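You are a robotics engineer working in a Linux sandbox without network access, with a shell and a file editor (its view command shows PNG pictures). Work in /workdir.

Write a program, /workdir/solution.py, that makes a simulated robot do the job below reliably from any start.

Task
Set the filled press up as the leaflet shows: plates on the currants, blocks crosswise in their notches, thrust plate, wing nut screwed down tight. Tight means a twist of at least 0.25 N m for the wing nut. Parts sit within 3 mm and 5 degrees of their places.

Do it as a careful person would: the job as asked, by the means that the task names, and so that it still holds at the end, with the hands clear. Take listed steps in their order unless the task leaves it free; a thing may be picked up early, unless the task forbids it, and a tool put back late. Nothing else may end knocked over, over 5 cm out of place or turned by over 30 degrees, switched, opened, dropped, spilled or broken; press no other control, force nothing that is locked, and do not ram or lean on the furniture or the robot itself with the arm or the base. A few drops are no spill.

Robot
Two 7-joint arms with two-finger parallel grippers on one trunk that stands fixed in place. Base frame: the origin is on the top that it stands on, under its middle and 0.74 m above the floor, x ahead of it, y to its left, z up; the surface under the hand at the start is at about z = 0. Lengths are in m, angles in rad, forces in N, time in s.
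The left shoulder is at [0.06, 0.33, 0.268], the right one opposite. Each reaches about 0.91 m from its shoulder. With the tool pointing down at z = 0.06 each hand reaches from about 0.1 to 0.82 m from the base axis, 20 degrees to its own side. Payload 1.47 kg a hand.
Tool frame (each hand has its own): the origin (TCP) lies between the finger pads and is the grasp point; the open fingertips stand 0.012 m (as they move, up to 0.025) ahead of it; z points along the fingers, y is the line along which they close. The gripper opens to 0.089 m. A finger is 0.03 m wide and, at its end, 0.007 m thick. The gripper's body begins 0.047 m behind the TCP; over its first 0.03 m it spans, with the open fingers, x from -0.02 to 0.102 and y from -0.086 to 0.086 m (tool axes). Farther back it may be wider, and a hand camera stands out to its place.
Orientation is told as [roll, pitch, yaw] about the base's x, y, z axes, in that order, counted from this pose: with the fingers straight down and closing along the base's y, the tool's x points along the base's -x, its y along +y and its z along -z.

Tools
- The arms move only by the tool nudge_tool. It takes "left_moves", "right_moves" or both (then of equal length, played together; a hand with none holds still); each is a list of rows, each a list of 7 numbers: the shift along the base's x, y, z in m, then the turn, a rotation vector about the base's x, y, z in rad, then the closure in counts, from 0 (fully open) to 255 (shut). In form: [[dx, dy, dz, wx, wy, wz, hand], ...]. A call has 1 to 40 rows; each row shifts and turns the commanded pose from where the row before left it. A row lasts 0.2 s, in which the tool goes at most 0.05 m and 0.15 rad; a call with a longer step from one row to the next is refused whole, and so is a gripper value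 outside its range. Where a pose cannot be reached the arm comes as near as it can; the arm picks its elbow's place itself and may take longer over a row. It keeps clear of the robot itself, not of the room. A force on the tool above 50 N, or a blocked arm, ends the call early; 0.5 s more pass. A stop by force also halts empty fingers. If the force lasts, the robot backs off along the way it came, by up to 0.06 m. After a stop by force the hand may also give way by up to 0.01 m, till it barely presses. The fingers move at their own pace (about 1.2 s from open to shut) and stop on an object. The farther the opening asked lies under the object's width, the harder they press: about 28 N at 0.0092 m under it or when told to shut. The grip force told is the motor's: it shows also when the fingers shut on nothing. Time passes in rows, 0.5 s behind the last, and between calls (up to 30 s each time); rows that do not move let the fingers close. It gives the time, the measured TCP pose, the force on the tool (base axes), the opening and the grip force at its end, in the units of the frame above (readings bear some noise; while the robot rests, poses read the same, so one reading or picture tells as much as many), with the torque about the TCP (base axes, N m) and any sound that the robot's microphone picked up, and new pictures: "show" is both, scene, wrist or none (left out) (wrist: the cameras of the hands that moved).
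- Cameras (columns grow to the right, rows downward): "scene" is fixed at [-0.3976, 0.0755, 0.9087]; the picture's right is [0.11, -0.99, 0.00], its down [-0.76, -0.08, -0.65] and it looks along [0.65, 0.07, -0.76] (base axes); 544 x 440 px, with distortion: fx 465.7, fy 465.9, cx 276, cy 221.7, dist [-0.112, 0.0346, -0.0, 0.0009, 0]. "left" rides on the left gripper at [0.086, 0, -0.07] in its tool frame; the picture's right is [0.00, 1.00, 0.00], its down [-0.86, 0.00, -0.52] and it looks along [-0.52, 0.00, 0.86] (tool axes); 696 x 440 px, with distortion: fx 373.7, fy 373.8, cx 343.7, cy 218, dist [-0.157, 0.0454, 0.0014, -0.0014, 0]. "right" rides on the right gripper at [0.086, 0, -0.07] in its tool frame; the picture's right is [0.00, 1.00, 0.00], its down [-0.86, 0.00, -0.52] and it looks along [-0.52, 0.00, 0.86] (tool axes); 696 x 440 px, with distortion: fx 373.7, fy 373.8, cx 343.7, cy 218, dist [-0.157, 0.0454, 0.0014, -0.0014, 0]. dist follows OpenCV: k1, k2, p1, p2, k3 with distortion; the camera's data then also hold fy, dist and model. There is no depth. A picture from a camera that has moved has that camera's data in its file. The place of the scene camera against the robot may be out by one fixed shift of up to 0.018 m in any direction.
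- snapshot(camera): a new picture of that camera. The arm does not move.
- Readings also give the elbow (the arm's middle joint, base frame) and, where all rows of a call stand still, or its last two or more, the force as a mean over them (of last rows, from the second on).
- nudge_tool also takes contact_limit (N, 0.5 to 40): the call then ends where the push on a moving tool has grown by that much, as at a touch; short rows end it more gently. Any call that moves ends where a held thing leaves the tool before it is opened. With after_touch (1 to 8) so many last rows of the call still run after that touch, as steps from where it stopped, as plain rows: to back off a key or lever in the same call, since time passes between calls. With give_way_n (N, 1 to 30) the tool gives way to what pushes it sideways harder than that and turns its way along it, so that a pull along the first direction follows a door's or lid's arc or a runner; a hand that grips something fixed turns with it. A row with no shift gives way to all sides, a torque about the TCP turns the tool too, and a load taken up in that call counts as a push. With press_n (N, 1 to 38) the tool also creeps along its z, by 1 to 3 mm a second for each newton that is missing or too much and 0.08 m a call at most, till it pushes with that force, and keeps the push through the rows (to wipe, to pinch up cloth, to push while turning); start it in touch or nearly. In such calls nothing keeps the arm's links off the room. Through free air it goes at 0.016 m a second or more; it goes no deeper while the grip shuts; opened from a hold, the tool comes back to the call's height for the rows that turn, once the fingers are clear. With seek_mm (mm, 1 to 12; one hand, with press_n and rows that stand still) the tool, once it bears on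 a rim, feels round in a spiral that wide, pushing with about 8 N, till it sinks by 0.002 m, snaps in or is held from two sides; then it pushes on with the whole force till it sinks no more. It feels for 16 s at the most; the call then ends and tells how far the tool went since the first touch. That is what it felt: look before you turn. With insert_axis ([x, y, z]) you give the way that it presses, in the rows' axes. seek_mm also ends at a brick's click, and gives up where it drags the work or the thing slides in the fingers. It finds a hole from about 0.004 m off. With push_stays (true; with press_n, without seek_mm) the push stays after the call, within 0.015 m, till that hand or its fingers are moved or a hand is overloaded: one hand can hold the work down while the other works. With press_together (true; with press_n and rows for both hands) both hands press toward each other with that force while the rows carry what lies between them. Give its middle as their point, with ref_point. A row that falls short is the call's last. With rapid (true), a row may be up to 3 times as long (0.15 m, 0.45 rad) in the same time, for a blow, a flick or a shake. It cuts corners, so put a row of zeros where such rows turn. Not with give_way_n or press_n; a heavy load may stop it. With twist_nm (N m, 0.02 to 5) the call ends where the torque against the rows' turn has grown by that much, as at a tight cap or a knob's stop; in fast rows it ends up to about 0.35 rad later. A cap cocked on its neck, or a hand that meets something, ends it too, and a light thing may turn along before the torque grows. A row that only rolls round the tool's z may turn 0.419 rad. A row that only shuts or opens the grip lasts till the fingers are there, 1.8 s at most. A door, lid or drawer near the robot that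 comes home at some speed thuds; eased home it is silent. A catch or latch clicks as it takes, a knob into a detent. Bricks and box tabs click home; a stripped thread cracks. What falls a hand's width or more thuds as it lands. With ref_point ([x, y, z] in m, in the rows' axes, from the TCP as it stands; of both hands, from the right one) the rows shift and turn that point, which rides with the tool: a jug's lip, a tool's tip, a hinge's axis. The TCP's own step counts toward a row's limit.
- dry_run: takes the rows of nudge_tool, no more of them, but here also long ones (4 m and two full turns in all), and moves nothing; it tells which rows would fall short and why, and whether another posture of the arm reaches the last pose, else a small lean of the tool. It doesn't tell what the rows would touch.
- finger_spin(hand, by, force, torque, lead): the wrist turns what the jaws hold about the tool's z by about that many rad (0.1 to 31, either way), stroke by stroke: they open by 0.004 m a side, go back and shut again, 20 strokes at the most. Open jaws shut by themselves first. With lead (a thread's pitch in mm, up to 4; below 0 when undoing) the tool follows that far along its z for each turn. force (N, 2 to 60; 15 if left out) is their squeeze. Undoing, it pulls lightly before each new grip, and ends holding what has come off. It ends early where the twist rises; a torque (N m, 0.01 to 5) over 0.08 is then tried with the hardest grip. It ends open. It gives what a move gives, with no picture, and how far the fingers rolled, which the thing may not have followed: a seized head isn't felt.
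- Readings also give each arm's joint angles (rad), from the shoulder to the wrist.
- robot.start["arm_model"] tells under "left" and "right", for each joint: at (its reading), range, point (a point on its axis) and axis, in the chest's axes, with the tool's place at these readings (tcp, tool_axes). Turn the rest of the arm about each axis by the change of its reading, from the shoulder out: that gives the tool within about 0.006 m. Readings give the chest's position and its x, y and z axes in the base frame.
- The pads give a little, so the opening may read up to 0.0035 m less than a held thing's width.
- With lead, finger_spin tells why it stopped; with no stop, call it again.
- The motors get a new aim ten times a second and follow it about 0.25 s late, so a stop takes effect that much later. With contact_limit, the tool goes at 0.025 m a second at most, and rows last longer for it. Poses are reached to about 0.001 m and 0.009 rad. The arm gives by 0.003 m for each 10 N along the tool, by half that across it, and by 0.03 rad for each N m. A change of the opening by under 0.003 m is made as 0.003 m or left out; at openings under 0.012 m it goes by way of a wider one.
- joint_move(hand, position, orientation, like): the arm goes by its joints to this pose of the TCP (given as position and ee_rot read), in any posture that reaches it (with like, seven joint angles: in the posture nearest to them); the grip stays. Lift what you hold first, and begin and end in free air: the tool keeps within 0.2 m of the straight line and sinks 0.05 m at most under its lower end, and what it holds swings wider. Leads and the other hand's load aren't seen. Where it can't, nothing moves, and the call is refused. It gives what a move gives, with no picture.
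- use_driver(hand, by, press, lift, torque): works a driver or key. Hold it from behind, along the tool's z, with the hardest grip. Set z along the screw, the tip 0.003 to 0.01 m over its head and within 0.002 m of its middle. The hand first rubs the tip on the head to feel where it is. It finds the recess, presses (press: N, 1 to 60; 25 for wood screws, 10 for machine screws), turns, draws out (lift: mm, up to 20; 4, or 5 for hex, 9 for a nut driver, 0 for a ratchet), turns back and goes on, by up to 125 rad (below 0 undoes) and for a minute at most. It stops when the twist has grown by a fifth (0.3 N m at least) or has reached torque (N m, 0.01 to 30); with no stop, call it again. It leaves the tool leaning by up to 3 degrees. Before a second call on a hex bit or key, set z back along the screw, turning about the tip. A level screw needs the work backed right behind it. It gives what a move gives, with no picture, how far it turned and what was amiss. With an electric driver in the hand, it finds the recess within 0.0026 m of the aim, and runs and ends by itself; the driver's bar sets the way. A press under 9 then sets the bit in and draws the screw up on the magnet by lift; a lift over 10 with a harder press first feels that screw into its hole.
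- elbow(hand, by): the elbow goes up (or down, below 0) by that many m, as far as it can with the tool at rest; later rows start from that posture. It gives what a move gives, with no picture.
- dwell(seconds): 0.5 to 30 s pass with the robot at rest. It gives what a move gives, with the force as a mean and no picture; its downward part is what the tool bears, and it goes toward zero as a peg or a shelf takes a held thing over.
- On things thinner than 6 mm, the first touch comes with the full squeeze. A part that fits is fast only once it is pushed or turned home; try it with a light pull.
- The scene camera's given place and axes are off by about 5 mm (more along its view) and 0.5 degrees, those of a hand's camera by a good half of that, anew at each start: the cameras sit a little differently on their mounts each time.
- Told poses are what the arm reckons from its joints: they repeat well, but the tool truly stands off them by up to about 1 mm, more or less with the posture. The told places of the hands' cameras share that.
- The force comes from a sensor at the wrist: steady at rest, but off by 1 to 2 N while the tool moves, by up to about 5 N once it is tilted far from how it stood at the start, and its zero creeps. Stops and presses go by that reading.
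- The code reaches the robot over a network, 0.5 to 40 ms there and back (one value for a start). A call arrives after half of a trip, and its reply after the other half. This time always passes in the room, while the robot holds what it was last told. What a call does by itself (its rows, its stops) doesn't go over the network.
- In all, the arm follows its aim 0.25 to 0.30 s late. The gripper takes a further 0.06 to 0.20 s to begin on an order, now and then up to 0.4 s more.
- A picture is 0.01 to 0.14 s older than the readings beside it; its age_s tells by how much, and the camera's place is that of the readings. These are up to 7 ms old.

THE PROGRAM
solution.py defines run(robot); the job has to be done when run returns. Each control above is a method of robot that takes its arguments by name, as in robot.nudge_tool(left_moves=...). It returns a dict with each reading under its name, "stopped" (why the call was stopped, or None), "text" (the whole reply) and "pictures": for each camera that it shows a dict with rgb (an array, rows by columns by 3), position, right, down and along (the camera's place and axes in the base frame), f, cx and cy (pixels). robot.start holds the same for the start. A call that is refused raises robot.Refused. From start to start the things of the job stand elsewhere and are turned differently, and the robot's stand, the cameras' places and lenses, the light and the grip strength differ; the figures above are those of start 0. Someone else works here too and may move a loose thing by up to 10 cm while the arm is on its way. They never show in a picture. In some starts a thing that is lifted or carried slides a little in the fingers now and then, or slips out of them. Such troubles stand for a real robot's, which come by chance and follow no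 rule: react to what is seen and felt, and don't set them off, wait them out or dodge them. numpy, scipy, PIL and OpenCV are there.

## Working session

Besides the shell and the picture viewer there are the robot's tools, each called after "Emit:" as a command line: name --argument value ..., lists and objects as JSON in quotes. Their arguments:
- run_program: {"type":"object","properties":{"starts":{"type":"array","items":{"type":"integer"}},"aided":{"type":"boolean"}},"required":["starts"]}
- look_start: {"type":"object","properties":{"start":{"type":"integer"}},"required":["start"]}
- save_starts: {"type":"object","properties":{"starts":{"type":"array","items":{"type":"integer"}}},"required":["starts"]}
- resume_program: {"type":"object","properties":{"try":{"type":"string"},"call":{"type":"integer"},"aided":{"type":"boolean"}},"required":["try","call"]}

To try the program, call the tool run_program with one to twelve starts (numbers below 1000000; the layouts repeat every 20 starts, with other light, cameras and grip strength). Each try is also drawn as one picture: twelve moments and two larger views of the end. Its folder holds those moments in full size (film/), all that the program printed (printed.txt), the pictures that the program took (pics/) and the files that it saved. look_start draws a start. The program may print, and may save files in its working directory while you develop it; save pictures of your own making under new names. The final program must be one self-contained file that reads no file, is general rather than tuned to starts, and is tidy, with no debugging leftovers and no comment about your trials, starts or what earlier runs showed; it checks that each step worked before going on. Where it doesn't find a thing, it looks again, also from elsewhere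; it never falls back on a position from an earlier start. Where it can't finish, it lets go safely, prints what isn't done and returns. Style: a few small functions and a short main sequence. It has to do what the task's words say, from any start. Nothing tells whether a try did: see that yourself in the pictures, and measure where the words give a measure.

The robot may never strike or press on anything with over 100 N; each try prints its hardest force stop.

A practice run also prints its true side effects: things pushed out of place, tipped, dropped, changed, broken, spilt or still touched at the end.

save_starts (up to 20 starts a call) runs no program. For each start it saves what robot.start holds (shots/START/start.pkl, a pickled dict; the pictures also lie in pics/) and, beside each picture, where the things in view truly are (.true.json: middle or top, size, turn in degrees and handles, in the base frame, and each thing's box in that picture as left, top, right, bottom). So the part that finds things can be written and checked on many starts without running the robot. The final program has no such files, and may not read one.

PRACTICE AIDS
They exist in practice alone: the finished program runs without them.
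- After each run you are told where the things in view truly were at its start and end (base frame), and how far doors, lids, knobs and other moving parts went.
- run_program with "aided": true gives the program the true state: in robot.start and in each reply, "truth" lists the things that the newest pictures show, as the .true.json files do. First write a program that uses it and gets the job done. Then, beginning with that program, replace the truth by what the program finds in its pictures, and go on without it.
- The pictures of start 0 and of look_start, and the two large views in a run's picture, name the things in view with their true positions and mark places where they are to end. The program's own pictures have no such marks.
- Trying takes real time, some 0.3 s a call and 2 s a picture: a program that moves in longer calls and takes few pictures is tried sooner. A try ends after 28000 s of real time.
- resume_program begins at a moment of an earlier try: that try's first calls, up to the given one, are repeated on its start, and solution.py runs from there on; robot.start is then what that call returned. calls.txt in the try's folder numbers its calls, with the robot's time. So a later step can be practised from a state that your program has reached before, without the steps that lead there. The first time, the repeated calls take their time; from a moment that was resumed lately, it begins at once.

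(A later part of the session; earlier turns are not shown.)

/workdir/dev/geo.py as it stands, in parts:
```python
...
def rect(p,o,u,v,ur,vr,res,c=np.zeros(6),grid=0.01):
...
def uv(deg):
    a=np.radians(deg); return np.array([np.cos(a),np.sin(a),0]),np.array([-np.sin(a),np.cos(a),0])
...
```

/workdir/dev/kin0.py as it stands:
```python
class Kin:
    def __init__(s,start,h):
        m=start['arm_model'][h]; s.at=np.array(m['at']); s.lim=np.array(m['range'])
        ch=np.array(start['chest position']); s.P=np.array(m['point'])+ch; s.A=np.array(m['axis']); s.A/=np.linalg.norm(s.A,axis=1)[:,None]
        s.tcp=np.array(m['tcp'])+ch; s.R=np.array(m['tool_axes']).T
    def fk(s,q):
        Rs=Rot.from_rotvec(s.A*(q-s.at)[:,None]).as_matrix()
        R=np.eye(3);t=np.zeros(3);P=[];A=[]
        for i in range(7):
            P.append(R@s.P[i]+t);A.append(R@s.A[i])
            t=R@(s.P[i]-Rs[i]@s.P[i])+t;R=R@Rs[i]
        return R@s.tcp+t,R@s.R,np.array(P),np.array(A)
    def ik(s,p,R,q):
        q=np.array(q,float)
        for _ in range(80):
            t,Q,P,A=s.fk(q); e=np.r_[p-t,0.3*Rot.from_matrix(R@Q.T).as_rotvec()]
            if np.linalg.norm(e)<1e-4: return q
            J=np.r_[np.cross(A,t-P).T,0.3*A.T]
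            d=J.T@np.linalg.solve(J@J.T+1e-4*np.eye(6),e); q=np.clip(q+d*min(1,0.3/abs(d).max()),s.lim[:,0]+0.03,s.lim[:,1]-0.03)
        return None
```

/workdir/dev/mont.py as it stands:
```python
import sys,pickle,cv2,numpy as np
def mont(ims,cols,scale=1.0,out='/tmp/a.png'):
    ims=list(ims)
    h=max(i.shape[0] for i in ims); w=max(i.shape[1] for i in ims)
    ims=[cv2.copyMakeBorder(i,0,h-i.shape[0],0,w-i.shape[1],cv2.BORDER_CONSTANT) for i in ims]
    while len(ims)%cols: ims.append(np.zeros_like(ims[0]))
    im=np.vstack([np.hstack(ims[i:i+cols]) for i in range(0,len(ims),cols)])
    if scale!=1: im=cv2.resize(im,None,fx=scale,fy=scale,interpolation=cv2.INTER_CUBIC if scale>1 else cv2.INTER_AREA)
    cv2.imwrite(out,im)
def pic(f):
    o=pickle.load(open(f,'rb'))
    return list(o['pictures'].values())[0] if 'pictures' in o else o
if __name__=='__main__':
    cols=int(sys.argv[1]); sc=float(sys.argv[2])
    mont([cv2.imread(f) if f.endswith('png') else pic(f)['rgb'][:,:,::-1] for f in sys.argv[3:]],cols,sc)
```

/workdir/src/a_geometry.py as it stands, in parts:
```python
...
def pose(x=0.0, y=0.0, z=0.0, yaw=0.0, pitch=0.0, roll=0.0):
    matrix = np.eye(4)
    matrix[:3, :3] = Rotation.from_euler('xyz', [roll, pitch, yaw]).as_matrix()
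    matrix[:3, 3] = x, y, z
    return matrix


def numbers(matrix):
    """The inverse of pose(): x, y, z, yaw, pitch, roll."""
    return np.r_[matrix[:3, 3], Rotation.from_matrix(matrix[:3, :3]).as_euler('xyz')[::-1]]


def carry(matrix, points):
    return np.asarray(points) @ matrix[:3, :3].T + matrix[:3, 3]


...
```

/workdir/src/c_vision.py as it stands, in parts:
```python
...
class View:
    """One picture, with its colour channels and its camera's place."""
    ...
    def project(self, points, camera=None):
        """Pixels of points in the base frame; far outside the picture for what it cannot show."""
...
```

View /workdir/start0/pics/000_scene.png

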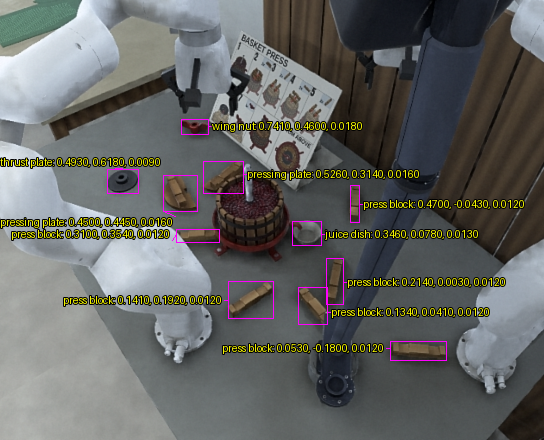

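```bash
cd /workdir && cat solution.py | tail -40; python3 - <<'E'
import json,pickle,numpy as np
s=pickle.load(open('shots/0/start.pkl','rb'))
print([k for k in s])
print(s['arm_model']['left'])
print({k:v for k,v in s['pictures']['left'].items() if k!='rgb'})
for i in range(20):
    T={}
    for c in ('scene','left','right'):
        for t in json.load(open(f'shots/{i}/pics/000_{c}.true.json'))['things']:
            T[(t['name'],tuple(np.round(t['centre'],2)))]=t
    print(i,len(T),' '.join(f"{k[0].split()[-1][:2]}{k[0][:1]}({t['centre'][0]:.2f},{t['centre'][1]:.2f})" for k,t in sorted(T.items(),key=lambda x:x[0])))
E
```

```text
        for i in range(7):
            P.append(R@s.P[i]+t);A.append(R@s.A[i])
            t=R@(s.P[i]-Rs[i]@s.P[i])+t;R=R@Rs[i]
        return R@s.tcp+t,R@s.R,np.array(P),np.array(A)
    def ik(s,p,R,q):
        q=np.array(q,float)
        for _ in range(80):
            t,Q,P,A=s.fk(q); e=np.r_[p-t,0.3*Rot.from_matrix(R@Q.T).as_rotvec()]
            if np.linalg.norm(e)<1e-4: return q
            J=np.r_[np.cross(A,t-P).T,0.3*A.T]
            d=J.T@np.linalg.solve(J@J.T+1e-4*np.eye(6),e); q=np.clip(q+d*min(1,0.3/abs(d).max()),s.lim[:,0]+0.03,s.lim[:,1]-0.03)
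        return None
import time
def run(robot):
    x=X(robot); K={h:Kin(robot.start,h) for h in ('left','right')}
    def jm(h,p,R,seed):
        rng=np.random.default_rng(0); qs=[K[h].ik(np.array(p),R,np.array(seed)+rng.normal(size=7)*(0 if i==0 else 0.7)) for i in range(30)]
        q=min([q for q in qs if q is not None],key=lambda q:np.linalg.norm(q-seed)); t=x.last['clock']
        x.last=robot.joint_move(hand=h,position=list(map(float,p)),orientation=list(map(float,eof(R))),like=list(map(float,q)))
        print('jm',h,np.round(q,3),x.last[h+'_joint angles'],x.last[h+'_position'],round(x.last['clock']-t,1),x.last['stopped'],x.last['text'].split('\n')[-1])
    def shot(n):
        x.last=robot.dwell(seconds=0.5)
        o=x.snap('left',n); o['state']=x.last; pickle.dump(o,open(n+'.pkl','wb'))
    jm('right',[0.33,-0.05,0.38],Rof([0,0,np.pi]),[0.8,0,0,2,0,1.3,0.8])
    al=np.array([0,-1,0.]); ri=np.cross(al,[0,0,-1]); dn=np.cross(al,ri); R=np.c_[ri,dn,al]@CAMR.T
    jm('left',np.array([0.33,0.27,0.52])-R@CAMP,R,[1.2,-0.8,-0.5,1.8,0.8,1.2,-2.0])
    for g in (0,140,197):
        x.last=robot.nudge_tool(right_moves=[[0,0,0,0,0,0,g]]); shot(f'gx{g}')
    jm('right',[0.33,-0.03,0.38],Rof([0,0,np.pi/2]),[0.8,0,0,2,0,1.3,2.3])
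    for g in (197,170,140,0):
        x.last=robot.nudge_tool(right_moves=[[0,0,0,0,0,0,g]]); shot(f'gy{g}'); print(g,x.last['right_grip_width'])
    jm('left',[0.33,0.33,0.40],Rof([0,0,np.pi/2]),[0,0,0,2,0,1.3,-1.5])
    jm('right',[0.3,-0.15,0.40],Rof([0,0,np.pi]),[0.6,0,0,2,0,1.3,0.6])
    jm('left',[0.33,0.2,0.40],Rof([0,-0.3,np.pi*1.12]),[0.4,0,0,2,0,1.3,0.7]); shot('mast0')
    jm('left',[0.33,0.2,0.50],Rof([0,-1.1,np.pi*1.12]),x.last['left_joint angles']); shot('mast1')
    jm('left',[0.33,0.33,0.40],Rof([0,0,np.pi]),[0,0,0,2,0,1.3,0])
    for p in ([0.0,0.05,0.3],[0.184,0.349,0.04],[0.9,0.3,0.04],[0.4,0.3,0.04]):
        o=robot.dry_run(left_moves=[[*(np.array(p)-[0.33,0.33,0.4]).tolist(),0,0,0,0]]); print(p,o)
    try: robot.joint_move(hand='left',position=[0.0,0.03,0.3],orientation=[0,0,0])
    except robot.Refused as e: print('refused',e)
['stopped', 'text', 'clock', 'left_position', 'left_ee_rot', 'left_wrist_force', 'left_torque', 'left_grip_width', 'left_grasp_force', 'left_joint angles', 'left_elbow', 'right_position', 'right_ee_rot', 'right_wrist_force', 'right_torque', 'right_grip_width', 'right_grasp_force', 'right_joint angles', 'right_elbow', 'chest position', 'chest axes', 'pictures', 'arm_model']
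{'at': [0.82868, -0.67597, -0.44803, 2.12616, -0.27594, 1.63869, -2.6913], 'range': [[-3.05433, 3.05433], [-2.02458, 2.05949], [-3.05433, 3.05433], [-0.05236, 3.15905], [-3.05433, 3.05433], [-1.65806, 3.10669], [-3.05433, 3.05433]], 'point': [[0.06, 0.33, 0.0], [0.06, 0.33, 0.0], [-0.0639, 0.4651, 0.2286], [-0.0222, 0.4533, 0.2582], [0.29, 0.3256, 0.3559], [0.29, 0.3256, 0.3559], [0.3584, 0.2926, 0.2589]], 'axis': [[0.0, 0.0, -1.0], [0.737, 0.6759, 0.0], [0.4229, -0.4611, -0.7801], [0.4358, 0.8582, -0.2711], [-0.8981, 0.4346, -0.0679], [0.4356, 0.9002, 0.0008], [-0.0003, -0.0007, 1.0]], 'slides': [False, False, False, False, False, False, False], 'tcp': [0.3585, 0.2927, 0.1091], 'tool_axes': [[-1.0, 0.0004, -0.0003], [0.0004, 1.0, 0.0007], [0.0003, 0.0007, -1.0]]}
{'position': array([0.2724, 0.2921, 0.4464]), 'right': array([3.0e-04, 1.0e+00, 1.4e-03]), 'down': array([ 0.856 , -0.0009,  0.5169]), 'along': array([ 0.5169,  0.0011, -0.856 ]), 'f': 373.7, 'cx': 343.7, 'cy': 218.0, 'fy': 373.8, 'dist': array([-0.157 ,  0.0454,  0.0014, -0.0014,  0.    ]), 'model': 'radial', 'age_s': 0.034}
0 11 dij(0.35,0.08) blp(0.05,-0.18) blp(0.13,0.04) blp(0.14,0.19) blp(0.21,0.00) blp(0.31,0.35) blp(0.47,-0.04) plp(0.45,0.45) plp(0.53,0.31) plt(0.49,0.62) nuw(0.74,0.46)
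1 11 dij(0.42,0.08) blp(0.14,-0.12) blp(0.21,0.12) blp(0.28,0.27) blp(0.32,-0.10) blp(0.33,0.05) blp(0.47,-0.12) plp(0.48,0.49) plp(0.55,0.33) plt(0.62,0.57) nuw(0.76,0.49)
2 11 dij(0.42,0.08) blp(0.10,-0.13) blp(0.18,0.06) blp(0.22,0.17) blp(0.28,0.35) blp(0.29,-0.14) blp(0.39,-0.09) plp(0.43,0.38) plp(0.54,0.45) plt(0.74,0.49) nuw(0.63,0.55)
3 11 dij(0.42,0.08) blp(0.17,0.12) blp(0.27,0.27) blp(0.32,0.01) blp(0.35,-0.14) blp(0.49,-0.09) blp(0.57,0.23) plp(0.39,0.38) plp(0.56,0.34) plt(0.67,0.49) nuw(0.48,0.48)
4 11 dij(0.35,-0.14) blp(0.10,-0.20) blp(0.13,0.03) blp(0.22,-0.28) blp(0.23,0.15) blp(0.25,-0.00) blp(0.43,0.18) plp(0.64,-0.13) plp(0.66,-0.01) plt(0.80,0.08) nuw(0.84,-0.15)
5 11 dij(0.42,0.08) blp(0.11,-0.17) blp(0.13,0.14) blp(0.21,0.32) blp(0.31,0.04) blp(0.36,-0.14) blp(0.54,0.08) plp(0.39,0.39) plp(0.66,0.33) plt(0.44,0.52) nuw(0.65,0.58)
6 11 dij(0.42,0.08) blp(0.11,-0.10) blp(0.23,0.18) blp(0.26,0.06) blp(0.28,-0.18) blp(0.35,-0.16) blp(0.40,-0.07) plp(0.39,0.39) plp(0.75,0.49) plt(0.64,0.59) nuw(0.56,0.31)
7 12 dij(0.35,-0.14) lel(0.71,-0.35) blp(0.08,-0.11) blp(0.20,-0.32) blp(0.23,-0.12) blp(0.25,-0.02) blp(0.29,0.23) blp(0.32,0.09) plp(0.57,0.15) plp(0.67,-0.06) plt(0.87,0.07) nuw(0.89,-0.10)
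8 11 dij(0.42,0.08) blp(0.08,0.06) blp(0.20,-0.06) blp(0.20,0.13) blp(0.22,0.29) blp(0.36,-0.18) blp(0.35,-0.01) plp(0.50,0.49) plp(0.64,0.37) plt(0.69,0.60) nuw(0.76,0.49)
9 11 dij(0.42,0.08) blp(0.11,-0.08) blp(0.13,0.13) blp(0.31,-0.10) blp(0.33,-0.20) blp(0.36,-0.02) blp(0.44,-0.06) plp(0.39,0.45) plp(0.57,0.30) plt(0.57,0.54) nuw(0.79,0.48)
10 10 blp(0.07,-0.12) blp(0.16,0.10) blp(0.17,-0.04) blp(0.22,0.23) blp(0.28,0.06) blp(0.32,-0.08) plp(0.52,0.47) plp(0.65,0.32) plt(0.36,0.39) nuw(0.76,0.58)
11 12 dij(0.35,0.01) lel(0.71,0.14) blp(0.11,-0.14) blp(0.17,0.16) blp(0.18,-0.02) blp(0.20,0.07) blp(0.30,-0.09) blp(0.32,-0.22) plp(0.33,0.34) plp(0.56,0.29) plt(0.55,0.48) nuw(0.68,0.39)
12 11 dij(0.38,0.04) blp(0.15,-0.00) blp(0.16,-0.16) blp(0.20,0.21) blp(0.22,0.11) blp(0.37,-0.16) blp(0.45,-0.03) plp(0.29,0.38) plp(0.58,0.29) plt(0.59,0.50) nuw(0.74,0.41)
13 11 dij(0.42,0.08) blp(0.21,-0.07) blp(0.22,0.08) blp(0.22,0.24) blp(0.33,-0.01) blp(0.34,0.39) blp(0.38,-0.20) plp(0.47,0.47) plp(0.56,0.35) plt(0.67,0.47) nuw(0.76,0.40)
14 10 blp(0.03,-0.10) blp(0.23,0.13) blp(0.23,-0.00) blp(0.40,-0.11) blp(0.49,-0.01) blp(0.57,0.09) plp(0.41,0.41) plp(0.63,0.39) plt(0.58,0.60) nuw(0.75,0.54)
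15 11 dij(0.42,0.08) blp(0.12,-0.04) blp(0.24,-0.15) blp(0.25,0.10) blp(0.26,0.30) blp(0.28,-0.05) blp(0.45,-0.06) plp(0.54,0.43) plp(0.59,0.28) plt(0.71,0.54) nuw(0.79,0.46)
16 11 dij(0.35,0.08) blp(0.09,-0.17) blp(0.11,0.19) blp(0.18,0.35) blp(0.19,-0.07) blp(0.25,0.12) blp(0.33,-0.05) plp(0.27,0.45) plp(0.54,0.37) plt(0.57,0.58) nuw(0.67,0.44)
17 11 dij(0.35,-0.14) blp(0.11,-0.13) blp(0.13,0.01) blp(0.25,-0.19) blp(0.25,-0.06) blp(0.32,-0.00) blp(0.32,0.12) plp(0.56,0.11) plp(0.69,-0.12) plt(0.80,0.04) nuw(0.68,-0.02)
18 11 dij(0.35,-0.14) blp(0.15,-0.18) blp(0.18,0.03) blp(0.23,-0.21) blp(0.22,-0.07) blp(0.32,0.05) blp(0.45,0.12) plp(0.63,-0.13) plp(0.67,0.03) plt(0.78,0.20) nuw(0.78,-0.13)
19 11 dij(0.38,0.11) blp(0.10,0.08) blp(0.17,0.26) blp(0.21,0.30) blp(0.25,0.12) blp(0.32,-0.01) blp(0.39,0.40) plp(0.51,0.49) plp(0.53,0.30) plt(0.66,0.56) nuw(0.72,0.42)
```

```bash
cd /workdir && python3 dev/mont.py 4 0.75 shots/{0,1,2,3,4,5,6,7,8,9,10,11}/pics/000_scene.png && cp /tmp/a.png /tmp/s1.png && python3 dev/mont.py 4 0.75 shots/{12,13,14,15,16,17,18,19}/pics/000_scene.png && cp /tmp/a.png /tmp/s2.png; ls runs/003_start11 runs/003_start11/pics | head -60
```

```text
runs/003_start11:
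calls.txt
film
film.png
l0.pkl
l1.pkl
l2.pkl
l3.pkl
l4.pkl
l5.pkl
l6.pkl
pics
printed.txt
solution.py

runs/003_start11/pics:
000_left.json
000_left.png
000_right.json
000_right.png
000_scene.json
000_scene.png
002_left.json
002_left.png
004_left.json
004_left.png
007_left.json
007_left.png
009_left.json
009_left.png
011_left.json
011_left.png
014_left.json
014_left.png
016_left.json
016_left.png
```

View /tmp/s1.png

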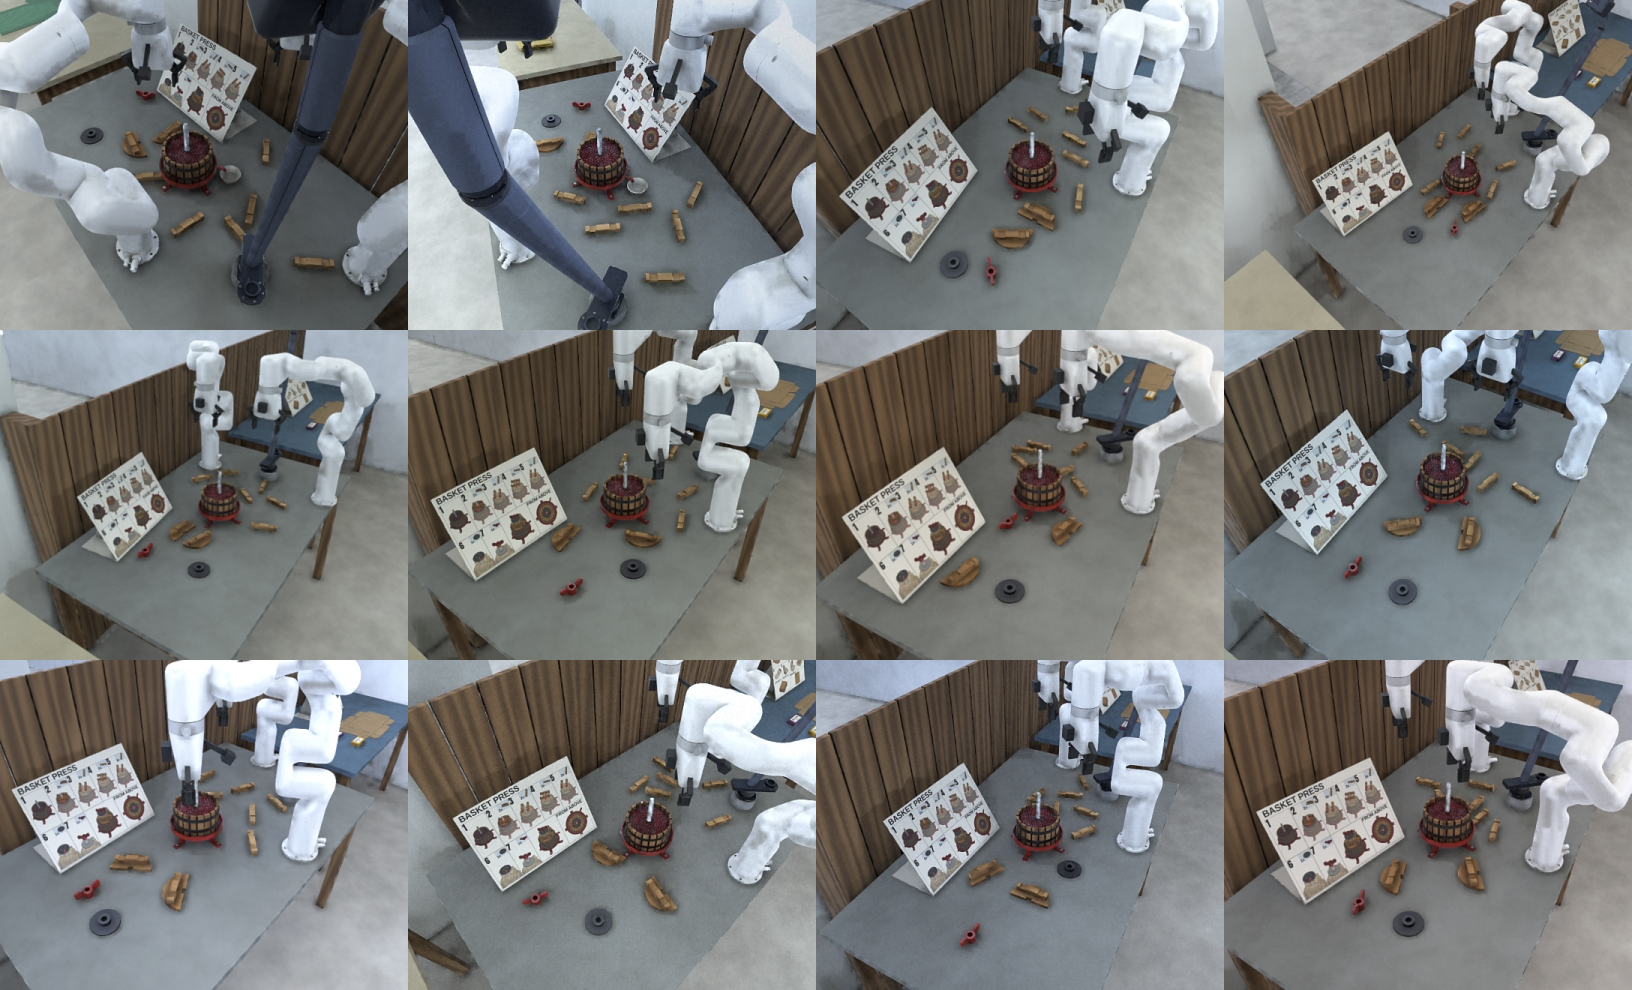

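```bash
cd /workdir && python3 dev/mont.py 2 1.2 runs/003_start11/l{3,4,5,6}.pkl
```

```text
(no output)
```

View /tmp/a.png

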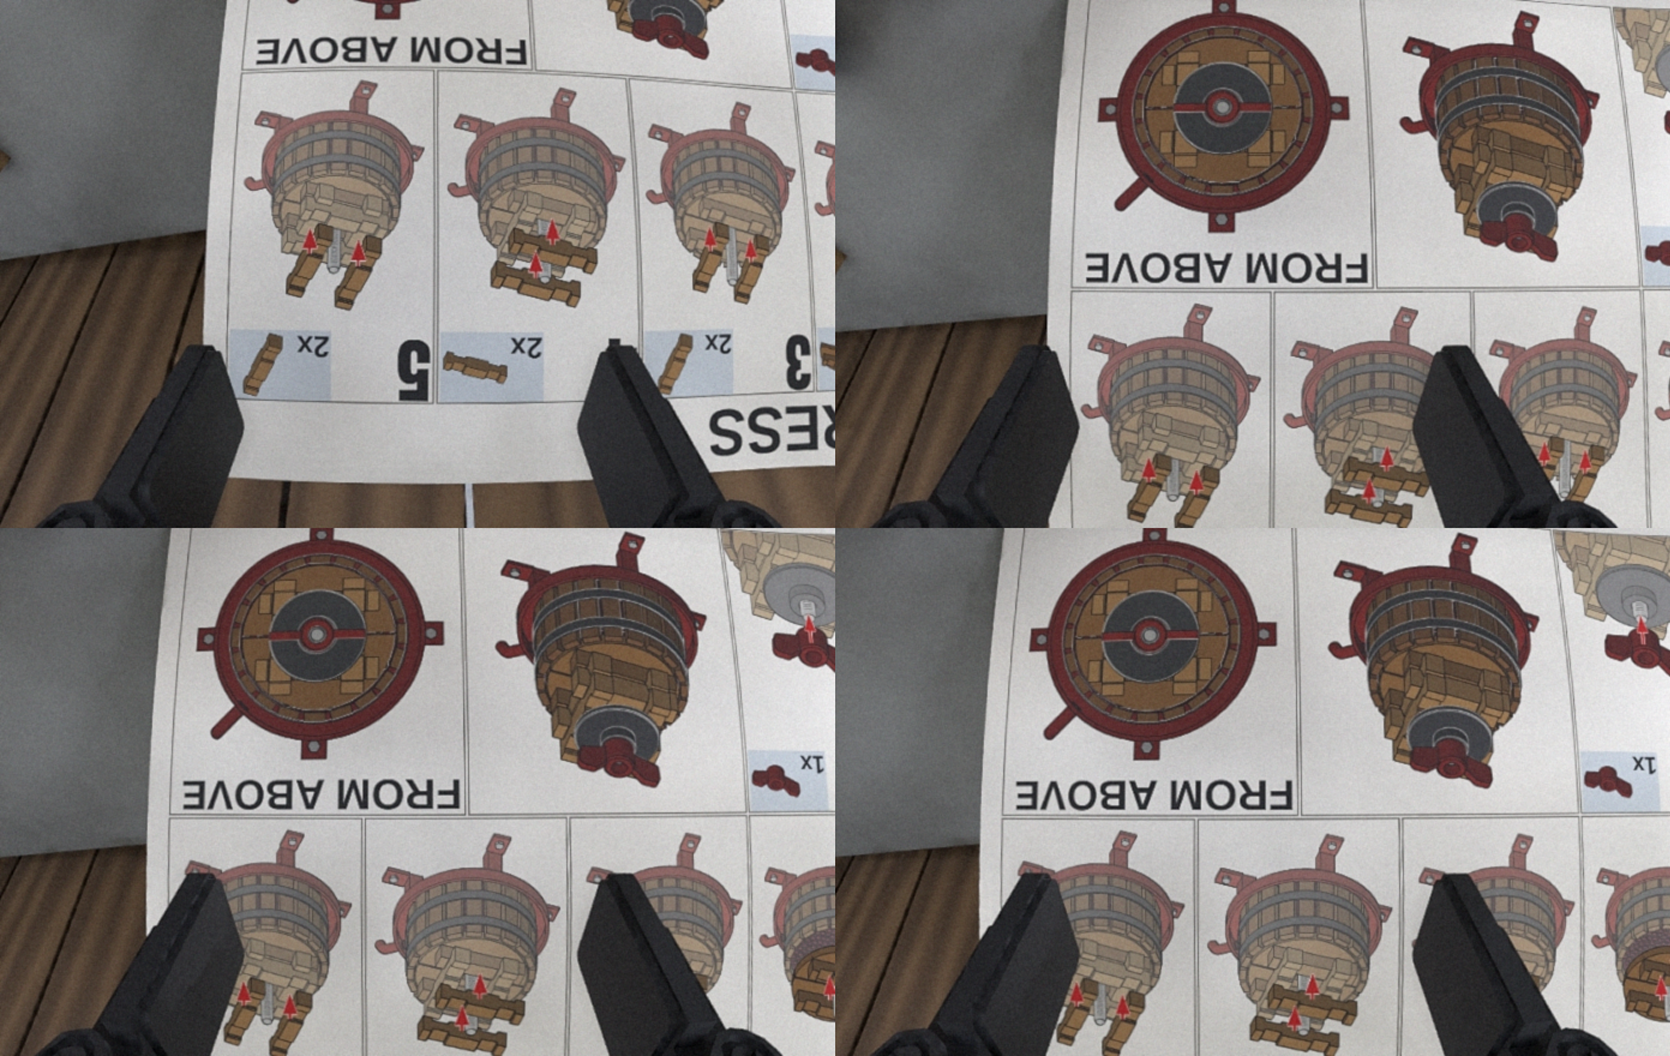

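```bash
cd /workdir && cat > /tmp/t.py <<'E'
from geo import *
c=np.array([0.8,-1,4,-0.002*1000,0.6,0.4])/1000
R='runs/005_start11/'
u,v=uv(57)
ims=[]
p=pic(R+'sideblock.pkl'); o=np.array([0.17,0.157,0]); s=np.sign((p['position']-o)@v)
ims.append(rect(p,o+s*0.01*v,u,Z,(-0.07,0.07),(-0.006,0.04),0.0001,c,grid=0.01))
u,v=uv(-99); p=pic(R+'sideplate0.pkl'); o=np.array([0.328,0.341,0])-0.003*v; s=np.sign((p['position']-o)@v)
ims.append(rect(p,o+s*0.01*v,u,Z,(-0.07,0.07),(-0.006,0.04),0.0001,c,grid=0.01))
ims.append(np.hstack([pic(R+'held.pkl')['rgb'][:,:,::-1],pic(R+'sidepress0.pkl')['rgb'][:,:,::-1]]))
mont(ims,1)
import pickle
for i in range(20):
    s=pickle.load(open(f'shots/{i}/start.pkl','rb')); print(i,np.round(s['left_position'],2),np.round(s['right_position'],2),np.round(s['left_ee_rot'],2),np.round(s['left_joint angles'],1))
E
PYTHONPATH=$PYTHONPATH:dev python3 /tmp/t.py
```

```text
0 [0.36 0.29 0.38] [ 0.39 -0.07  0.44] [0. 0. 0.] [ 0.8 -0.7 -0.4  2.1 -0.3  1.6 -2.7]
1 [0.43 0.5  0.44] [ 0.39 -0.01  0.42] [ 0.  0. -0.] [-1.3 -0.3  0.7  1.6  0.2  1.7  2.5]
2 [0.33 0.46 0.4 ] [0.32 0.04 0.41] [0. 0. 0.] [-1.  -0.6  0.3  2.1  0.2  1.7  2.5]
3 [0.3  0.25 0.44] [ 0.32 -0.03  0.38] [ 0. -0.  0.] [ 1.1 -0.8 -0.4  2.  -0.3  1.9 -2.4]
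4 [0.37 0.12 0.44] [ 0.35 -0.18  0.4 ] [ 0.  0. -0.] [ 1.  -0.3 -0.3  1.7 -0.1  1.7 -2.5]
5 [0.38 0.47 0.37] [0.39 0.01 0.39] [0. 0. 0.] [-1.  -0.5  0.4  2.   0.2  1.6  2.5]
6 [0.35 0.3  0.42] [0.46 0.   0.36] [0. 0. 0.] [ 1.2 -0.8 -0.6  2.  -0.4  1.8 -2.5]
7 [0.38 0.08 0.45] [ 0.37 -0.28  0.36] [0. 0. 0.] [ 0.8 -0.2 -0.1  1.6 -0.   1.7 -2.5]
8 [0.44 0.48 0.36] [0.32 0.04 0.37] [ 0. -0.  0.] [-1.3 -0.4  0.8  1.9  0.3  1.5  2.5]
9 [0.35 0.3  0.37] [ 0.38 -0.08  0.36] [0. 0. 0.] [ 1.1 -0.8 -0.6  2.2 -0.4  1.7 -2.5]
10 [0.35 0.4  0.44] [0.32 0.03 0.45] [0. 0. 0.] [-1.  -0.6  0.5  1.9  0.3  1.8  2.6]
11 [0.37 0.28 0.36] [ 0.46 -0.04  0.35] [ 0. -0. -0.] [ 1.4 -1.  -0.7  2.1 -0.6  1.8 -2.3]
12 [0.32 0.23 0.45] [ 0.46 -0.03  0.39] [0. 0. 0.] [ 1.  -0.6 -0.3  1.9 -0.2  1.8 -2.5]
13 [0.34 0.31 0.37] [ 0.46 -0.02  0.38] [0. 0. 0.] [ 1.2 -0.9 -0.6  2.2 -0.5  1.8 -2.5]
14 [0.44 0.49 0.37] [ 0.32 -0.01  0.45] [0. 0. 0.] [-1.3 -0.3  0.8  1.9  0.2  1.5  2.5]
15 [0.32 0.23 0.37] [ 0.39 -0.05  0.35] [-0.  0.  0.] [ 0.9 -0.7 -0.3  2.2 -0.2  1.6 -2.5]
16 [0.33 0.42 0.4 ] [0.32 0.04 0.39] [0. 0. 0.] [-0.9 -0.7  0.4  2.1  0.2  1.7  2.5]
17 [0.38 0.08 0.37] [ 0.35 -0.17  0.39] [ 0.  0. -0.] [ 0.9 -0.2 -0.2  1.9 -0.   1.5 -2.4]
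18 [0.38 0.11 0.38] [ 0.32 -0.23  0.44] [-0. -0.  0.] [ 0.9 -0.3 -0.2  1.9 -0.1  1.5 -2.5]
19 [0.37 0.5  0.4 ] [0.32 0.03 0.41] [ 0. -0. -0.] [-0.8 -0.4  0.2  1.9  0.1  1.6  2.5]
```

View /tmp/a.png

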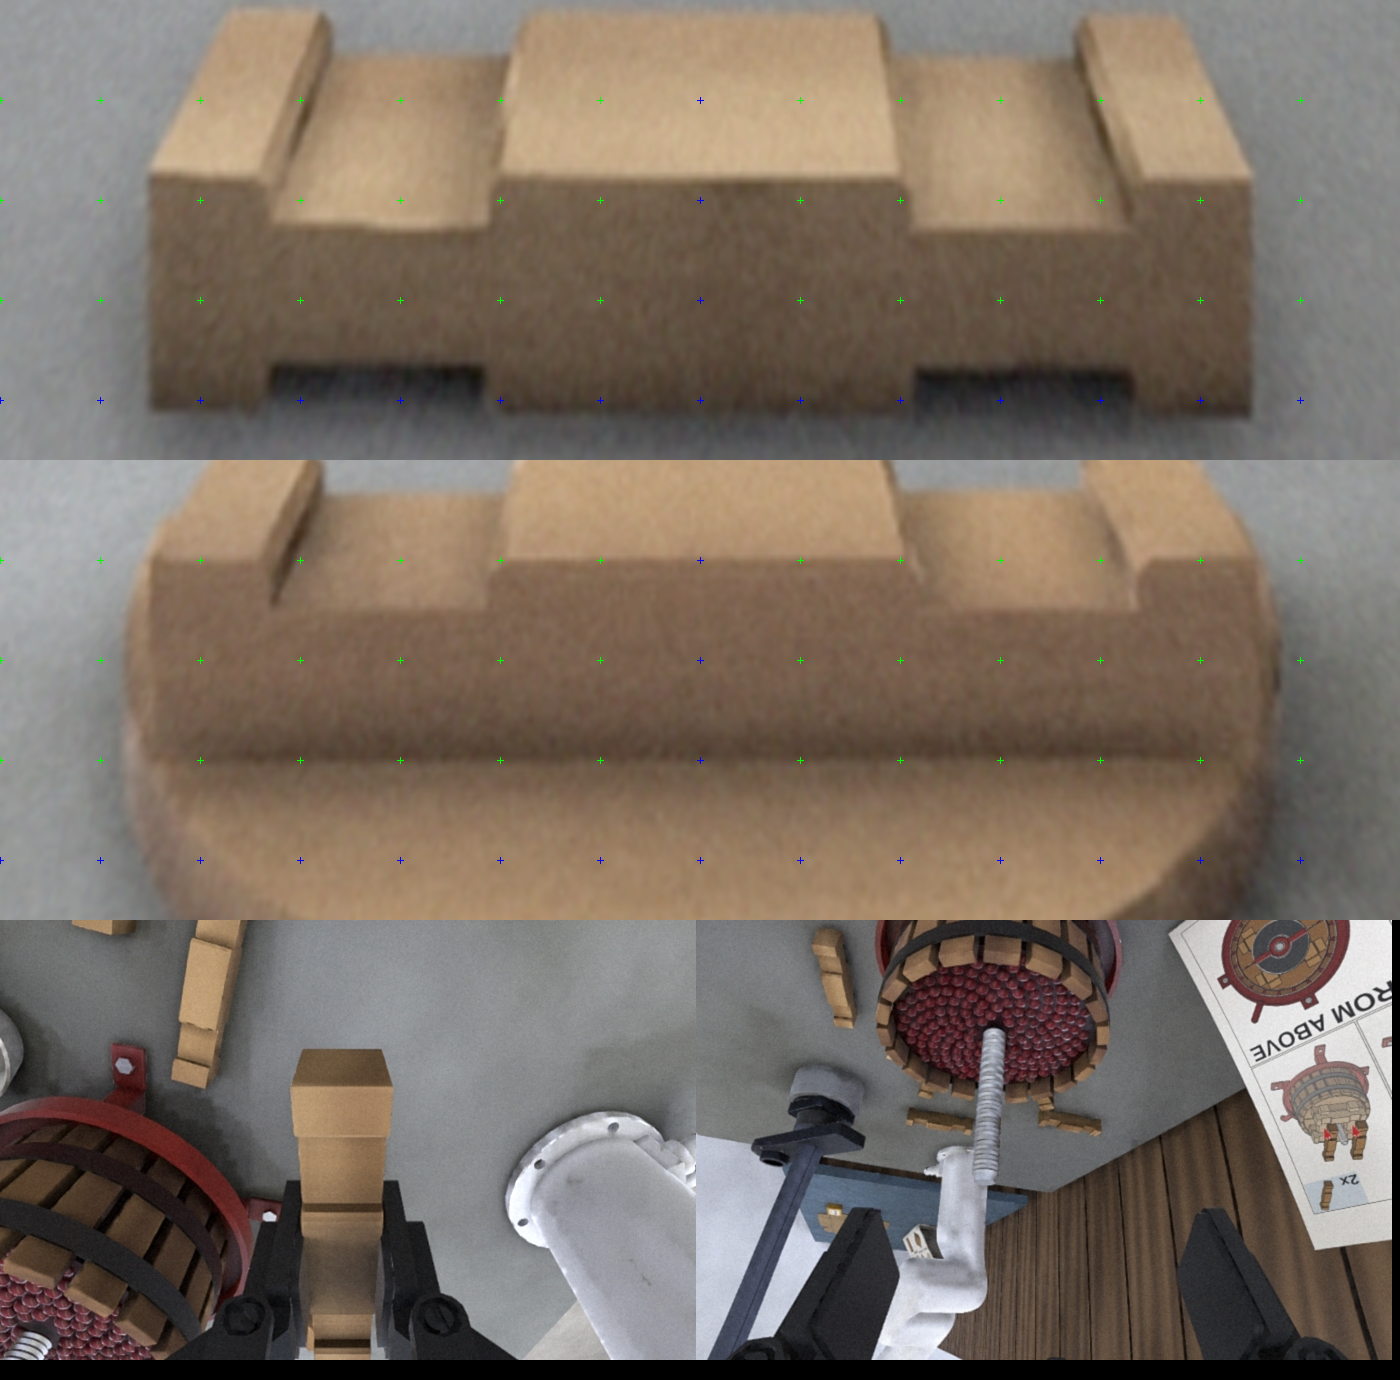

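```bash
cd /workdir && cat > /tmp/t.py <<'E'
from geo import *
exec(open('dev/kin0.py').read())
np.set_printoptions(precision=4,suppress=True,linewidth=200)
s=pickle.load(open('shots/11/start.pkl','rb'))
for h in ('left','right'):
    k=Kin(s,h); t,R,P,A=k.fk(np.zeros(7)); print(t,R.ravel()); print(np.c_[P,A])
Q='runs/004_start11/'
c=np.array([0.8,-1,4,-2,0.6,0.4])/1000
u,v=uv(-135); o=np.array([0.3449,0.1489,0])
ims=[]
for z in (0.004,0.02,0.04,0.06):
    ims.append(np.median([rect(pic(Q+f'press{i}.pkl'),o+z*Z,u,v,(-0.16,0.16),(-0.16,0.16),0.0008,c,grid=0.02) for i in range(1,6)],axis=0).astype(np.uint8))
for i in range(1,5): ims.append(rect(pic(Q+f'press{i}.pkl'),o+0.02*Z,u,v,(-0.16,0.16),(-0.16,0.16),0.0008,c,grid=0.02))
mont(ims,4)
E
PYTHONPATH=$PYTHONPATH:dev python3 /tmp/t.py
```

```text
[-0.0412  0.3301  1.1503] [-1.      0.0001 -0.0001 -0.0001 -1.      0.0001 -0.0001  0.0001  1.    ]
[[ 0.06    0.33    0.2681  0.      0.     -1.    ]
 [ 0.06    0.33    0.2681 -0.0001  1.      0.    ]
 [ 0.06    0.33    0.5611 -0.0001 -0.     -1.    ]
 [ 0.1125  0.33    0.5611  0.      1.     -0.0001]
 [ 0.0349  0.33    0.9035  0.0001 -0.0002 -1.    ]
 [ 0.0349  0.33    0.9035  0.      1.     -0.0001]
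 [-0.0412  0.3301  1.0005  0.0001 -0.0001 -1.    ]]
[-0.041  -0.33    1.1504] [-1.     -0.      0.0001  0.     -1.      0.0001  0.0001  0.0001  1.    ]
[[ 0.06   -0.33    0.2681  0.      0.      1.    ]
 [ 0.06   -0.33    0.2681 -0.      1.      0.    ]
 [ 0.0601 -0.33    0.5611  0.0001 -0.      1.    ]
 [ 0.1125 -0.33    0.5611  0.0001  1.      0.    ]
 [ 0.035  -0.33    0.9036  0.0001  0.0001  1.    ]
 [ 0.035  -0.33    0.9036  0.      1.     -0.0001]
 [-0.041  -0.33    1.0006  0.0001  0.0001  1.    ]]
```

View /tmp/a.png

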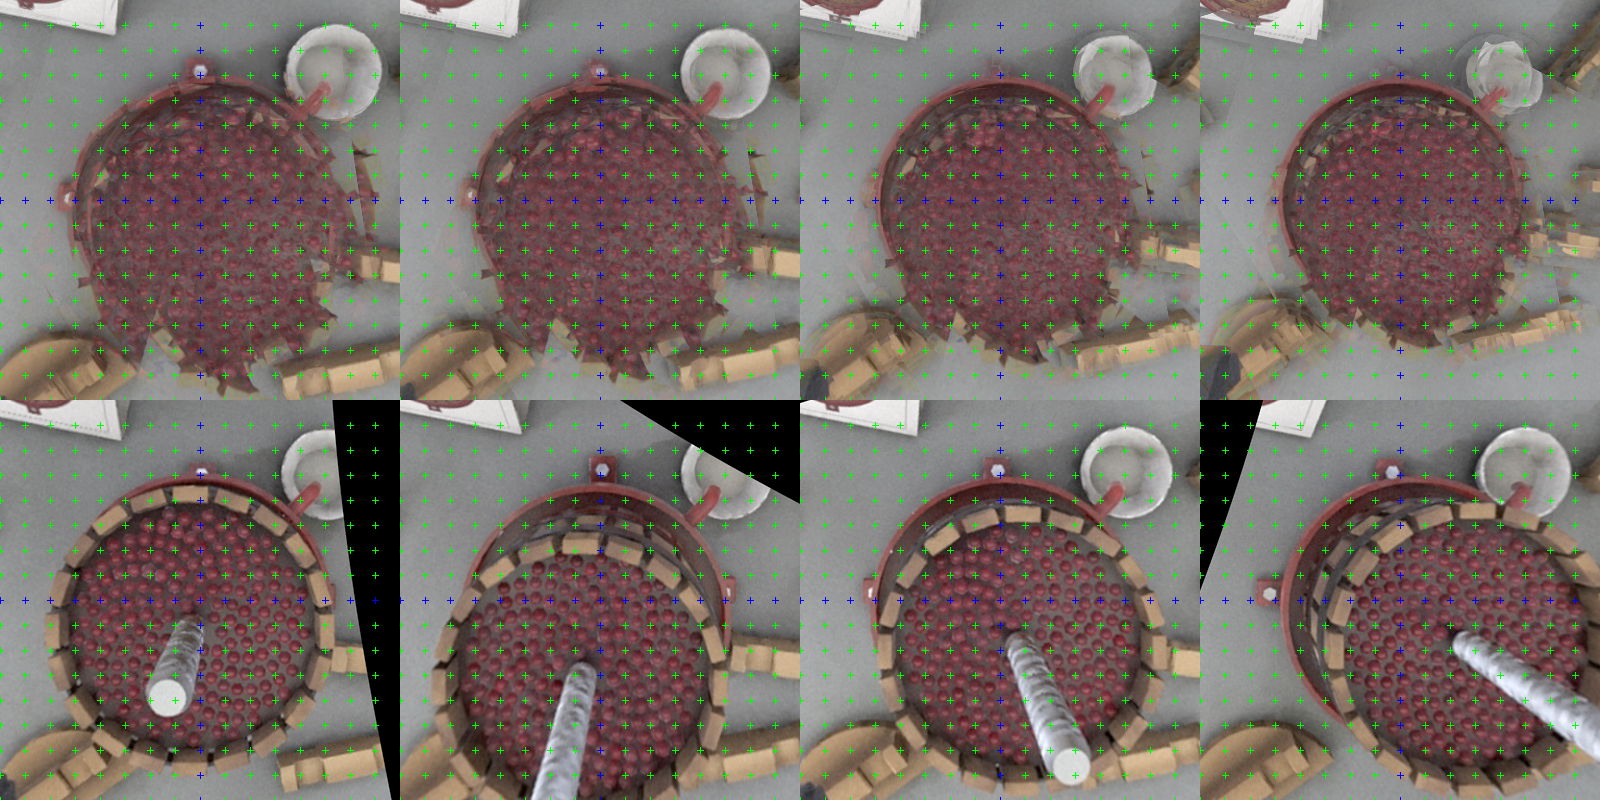

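```bash
cd /workdir && cat > src/d_arm.py <<'E'


# ---------------------------------------------------------------- the arms

# Balls that cover an arm that stands straight up: joints before the ball, place from the shoulder, radius.
ARM_BALLS = np.array([
    [0, 0, 0, -0.24, 0.065], [0, 0, 0, -0.18, 0.06], [0, 0, 0, -0.12, 0.06], [1, 0, 0, -0.06, 0.06],
    [1, 0, 0, 0, 0.07], [2, 0, 0.07, 0, 0.06], [2, 0, 0.06, 0.06, 0.06], [2, 0, 0.02, 0.12, 0.06],
    [2, 0, 0, 0.18, 0.055], [3, 0.02, 0, 0.24, 0.055], [3, 0.053, 0, 0.293, 0.06], [4, 0.053, -0.06, 0.293, 0.055],
    [4, 0.02, -0.06, 0.34, 0.055], [4, -0.015, -0.03, 0.39, 0.055], [4, -0.025, 0, 0.44, 0.05],
    [5, -0.025, 0, 0.49, 0.05], [5, -0.025, -0.02, 0.54, 0.05], [5, -0.025, -0.05, 0.59, 0.045],
    [5, -0.025, -0.06, 0.635, 0.048], [6, -0.025, 0, 0.635, 0.05], [6, -0.1, 0, 0.63, 0.055],
    [6, -0.1, 0, 0.68, 0.05], [7, -0.1, 0, 0.73, 0.048]])


def hand_balls(opening):
    """Balls that cover the gripper and its camera, in the tool frame."""
    half, tip = opening / 2, 0.026 - 1.8 * opening ** 2
    side = [[x, half + 0.004, z, 0.008] for x in (-0.008, 0.008) for z in (tip - 0.007, tip - 0.02)]
    side += [[0, half + 0.012, -0.018, 0.016], [0, 0.035 + 0.6 * half, -0.05, 0.024], [0, 0.02, -0.1, 0.04]]
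    middle = [[0, 0, -0.066, 0.028], [-0.04, 0, -0.095, 0.026], [0.05, 0, -0.09, 0.026], [0.088, 0, -0.08, 0.03]]
    return np.vstack([side, np.array(side) * [1, -1, 1, 1], middle])


class Linkage:
    """The kinematics of one arm. Its methods take many postures at once."""

    def __init__(self, start, hand):
        model, chest = start['arm_model'][hand], np.array(start['chest position'])
        self.range = np.array(model['range']) + [0.12, -0.12]
        self.range[3] = 0.03, self.range[3, 1] + 0.07
        self.points, self.axes = model['point'] + chest, model['axis'] / norm(model['axis'], axis=1, keepdims=True)
        tool = np.eye(4)
        tool[:3, :3] = Rotation.from_matrix(np.transpose(model['tool_axes'])).as_matrix()
        tool[:3, 3] = model['tcp'] + chest
        upright = self.links(-np.array([model['at']]))[0]
        self.points = np.array([carry(link, point) for link, point in zip(upright, self.points)])
        self.axes = np.array([link[:3, :3] @ axis for link, axis in zip(upright, self.axes)])
        self.tool, self.shoulder = upright[7] @ tool, self.points[1]

    def links(self, postures):
        turns = np.tile(np.eye(4), (len(postures), 8, 1, 1))
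        spins = Rotation.from_rotvec((postures[..., None] * self.axes).reshape(-1, 3)).as_matrix().reshape(-1, 7, 3, 3)
        turns[:, 1:, :3, :3] = spins
        turns[:, 1:, :3, 3] = self.points - np.einsum('njab,jb->nja', spins, self.points)
        for joint in range(2, 8):
            turns[:, joint] = turns[:, joint - 1] @ turns[:, joint]
        return turns

    def tools(self, postures):
        return self.links(postures)[:, 7] @ self.tool

    def balls(self, postures, on_tool):
        """The middles and the radii of the balls of the arm and of those that ride on its tool."""
        links = self.links(postures)
        middles = np.c_[ARM_BALLS[:, 1:4] + self.shoulder, np.ones(len(ARM_BALLS))]
        arm = np.einsum('nbij,bj->nbi', links[:, ARM_BALLS[:, 0].astype(int), :3], middles)
        tool = np.einsum('nij,bj->nbi', (links[:, 7] @ self.tool)[:, :3], np.c_[on_tool[:, :3], np.ones(len(on_tool))])
        return np.concatenate([arm, tool], axis=1), np.r_[ARM_BALLS[:, 4], on_tool[:, 3]]

    def solve(self, goals, postures):
        """Postures for the tool poses, from those given and with the same third joint, and which get there."""
        goals, postures = np.asarray(goals), np.array(postures, float)
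        for _ in range(40):
            links = self.links(postures)
            tools = links[:, 7] @ self.tool
            turn = Rotation.from_matrix(goals[:, :3, :3] @ tools[:, :3, :3].swapaxes(1, 2)).as_rotvec()
            error = np.c_[goals[:, :3, 3] - tools[:, :3, 3], 0.3 * turn]
            axes = np.einsum('njab,jb->nja', links[:, :7, :3, :3], self.axes) * (np.arange(7) != 2)[:, None]
            points = np.einsum('njab,jb->nja', links[:, :7, :3, :3], self.points) + links[:, :7, :3, 3]
            slopes = np.concatenate([np.cross(axes, tools[:, None, :3, 3] - points), 0.3 * axes], axis=2)
            step = (slopes @ np.linalg.solve(slopes.swapaxes(1, 2) @ slopes + 2e-4 * np.eye(6), error[..., None]))[..., 0]
            postures = np.clip(postures + step / np.maximum(1, abs(step).max(1, keepdims=True) / 0.4), *self.range.T)
            if abs(step).max() < 1e-4:
                break
        return postures, norm(error, axis=1) < 5e-4

    def guesses(self, goal):
        """Elbow-up postures to start solve() from: the arm in an upright plane, and leaning to either side."""
        sense, (dx, dy) = np.sign(self.axes[0, 2]), goal[:2, 3] - self.shoulder[:2]
        bearing = np.arctan2(dy, dx)
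        roll = (numbers(goal @ DOWN)[3] - bearing) % (2 * np.pi) - np.pi
        return np.array([[sense * (bearing - 0.7 * lean), 0.3, sense * lean, 1.9, 0, 1, -sense * roll]
                         for lean in (0, 0.6, -0.6)])
E
cat > dev/load.py <<'E'
import glob,sys,pickle,json,time
sys.path.insert(0,'/workdir/dev')
for _f in sorted(glob.glob('/workdir/src/*.py')): exec(compile(open(_f).read(),_f,'exec'))
from mont import mont,pic
np.set_printoptions(precision=4,suppress=True,linewidth=200)
def start(i): return pickle.load(open(f'/workdir/shots/{i}/start.pkl','rb'))
def truth(i):
    T={}
    for c in ('scene','left','right'):
        for t in json.load(open(f'/workdir/shots/{i}/pics/000_{c}.true.json'))['things']: T[(t['name'],tuple(np.round(t['centre'],2)))]=t
    return list(T.values())
E
cat > /tmp/t.py <<'E'
exec(open('/workdir/dev/load.py').read())
ims=[]
for i in (2,4,5,7,8,9):
    s=start(i); V=View(s['pictures']['scene']); im=cv2.resize(V.picture['rgb'][:,:,::-1],None,fx=1.5,fy=1.5)
    for h in ('left','right'):
        L=Linkage(s,h); c,r=L.balls(np.array([s[h+'_joint angles']]),hand_balls(0.089))
        for p,rr in zip(c[0],r):
            d=carry(inv(V.camera),p)[2]; cv2.circle(im,tuple((V.project(p)*1.5).round().astype(int)),int(1.5*rr/d*V.picture['f']),(0,160,0) if h=='left' else (0,0,255),1)
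        g=[pose(0.4,0.1,0.1,y)@DOWN for y in (0,1,2,3,4,5)]
        if i==2:
            t=time.time(); q0=np.vstack([L.guesses(x) for x in g]); q,ok=L.solve(np.repeat(g,3,0),q0); print(time.time()-t,ok); print(np.c_[q0[:7,[0,6]],q[:7]])
    ims.append(im[:450,250:])
mont(ims,3)
E
python3 /tmp/t.py
```

```text
0.0035376548767089844 [ True  True  True  True  True  True  True  True  True  True  True  True  True  True  True  True  True  True]
[[ 0.5947 -2.5469  0.5949  0.0108  0.      2.4368 -0.      0.694  -2.5466]
 [ 1.0147 -2.5469  1.195   0.0131 -0.6     2.4368  0.0115  0.694  -2.5553]
 [ 0.1747 -2.5469 -0.0052  0.0131  0.6     2.4367 -0.0117  0.6941 -2.5378]
 [ 0.5947 -1.5469  0.5949  0.011   0.      2.4365 -0.      0.6941 -1.5465]
 [ 1.0147 -1.5469  1.1951  0.0134 -0.6     2.4365  0.0118  0.6941 -1.5555]
 [ 0.1747 -1.5469 -0.0052  0.0135  0.6     2.4364 -0.012   0.6941 -1.5375]
 [ 0.5947 -0.5469  0.5948  0.0112  0.      2.4363 -0.      0.6941 -0.5467]]
0.02028656005859375 [ True  True  True False False  True  True  True  True  True  True  True  True  True  True  True  True  True]
[[ 0.902  -2.2396  0.902   0.4082  0.      1.8882 -0.0001  0.8452 -2.2395]
 [ 0.482  -2.2396  0.3658  0.4838  0.6     1.8773 -0.3463  0.8852 -2.0067]
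 [ 1.322  -2.2396  1.4383  0.4838 -0.6     1.8774  0.3461  0.8851 -2.4724]
 [ 0.902   3.0436  0.9018  0.408   0.      1.8884  0.0003  0.8451  2.9343]
 [ 0.482   3.0436  0.3651  0.4832  0.6     1.878  -0.3449  0.8848  2.9343]
 [ 1.322   3.0436  1.4383  0.4836 -0.6     1.8776  0.3461  0.885   2.8108]
 [ 0.902   2.0436  0.9018  0.4081  0.      1.8883 -0.0001  0.8452  2.0435]]
```

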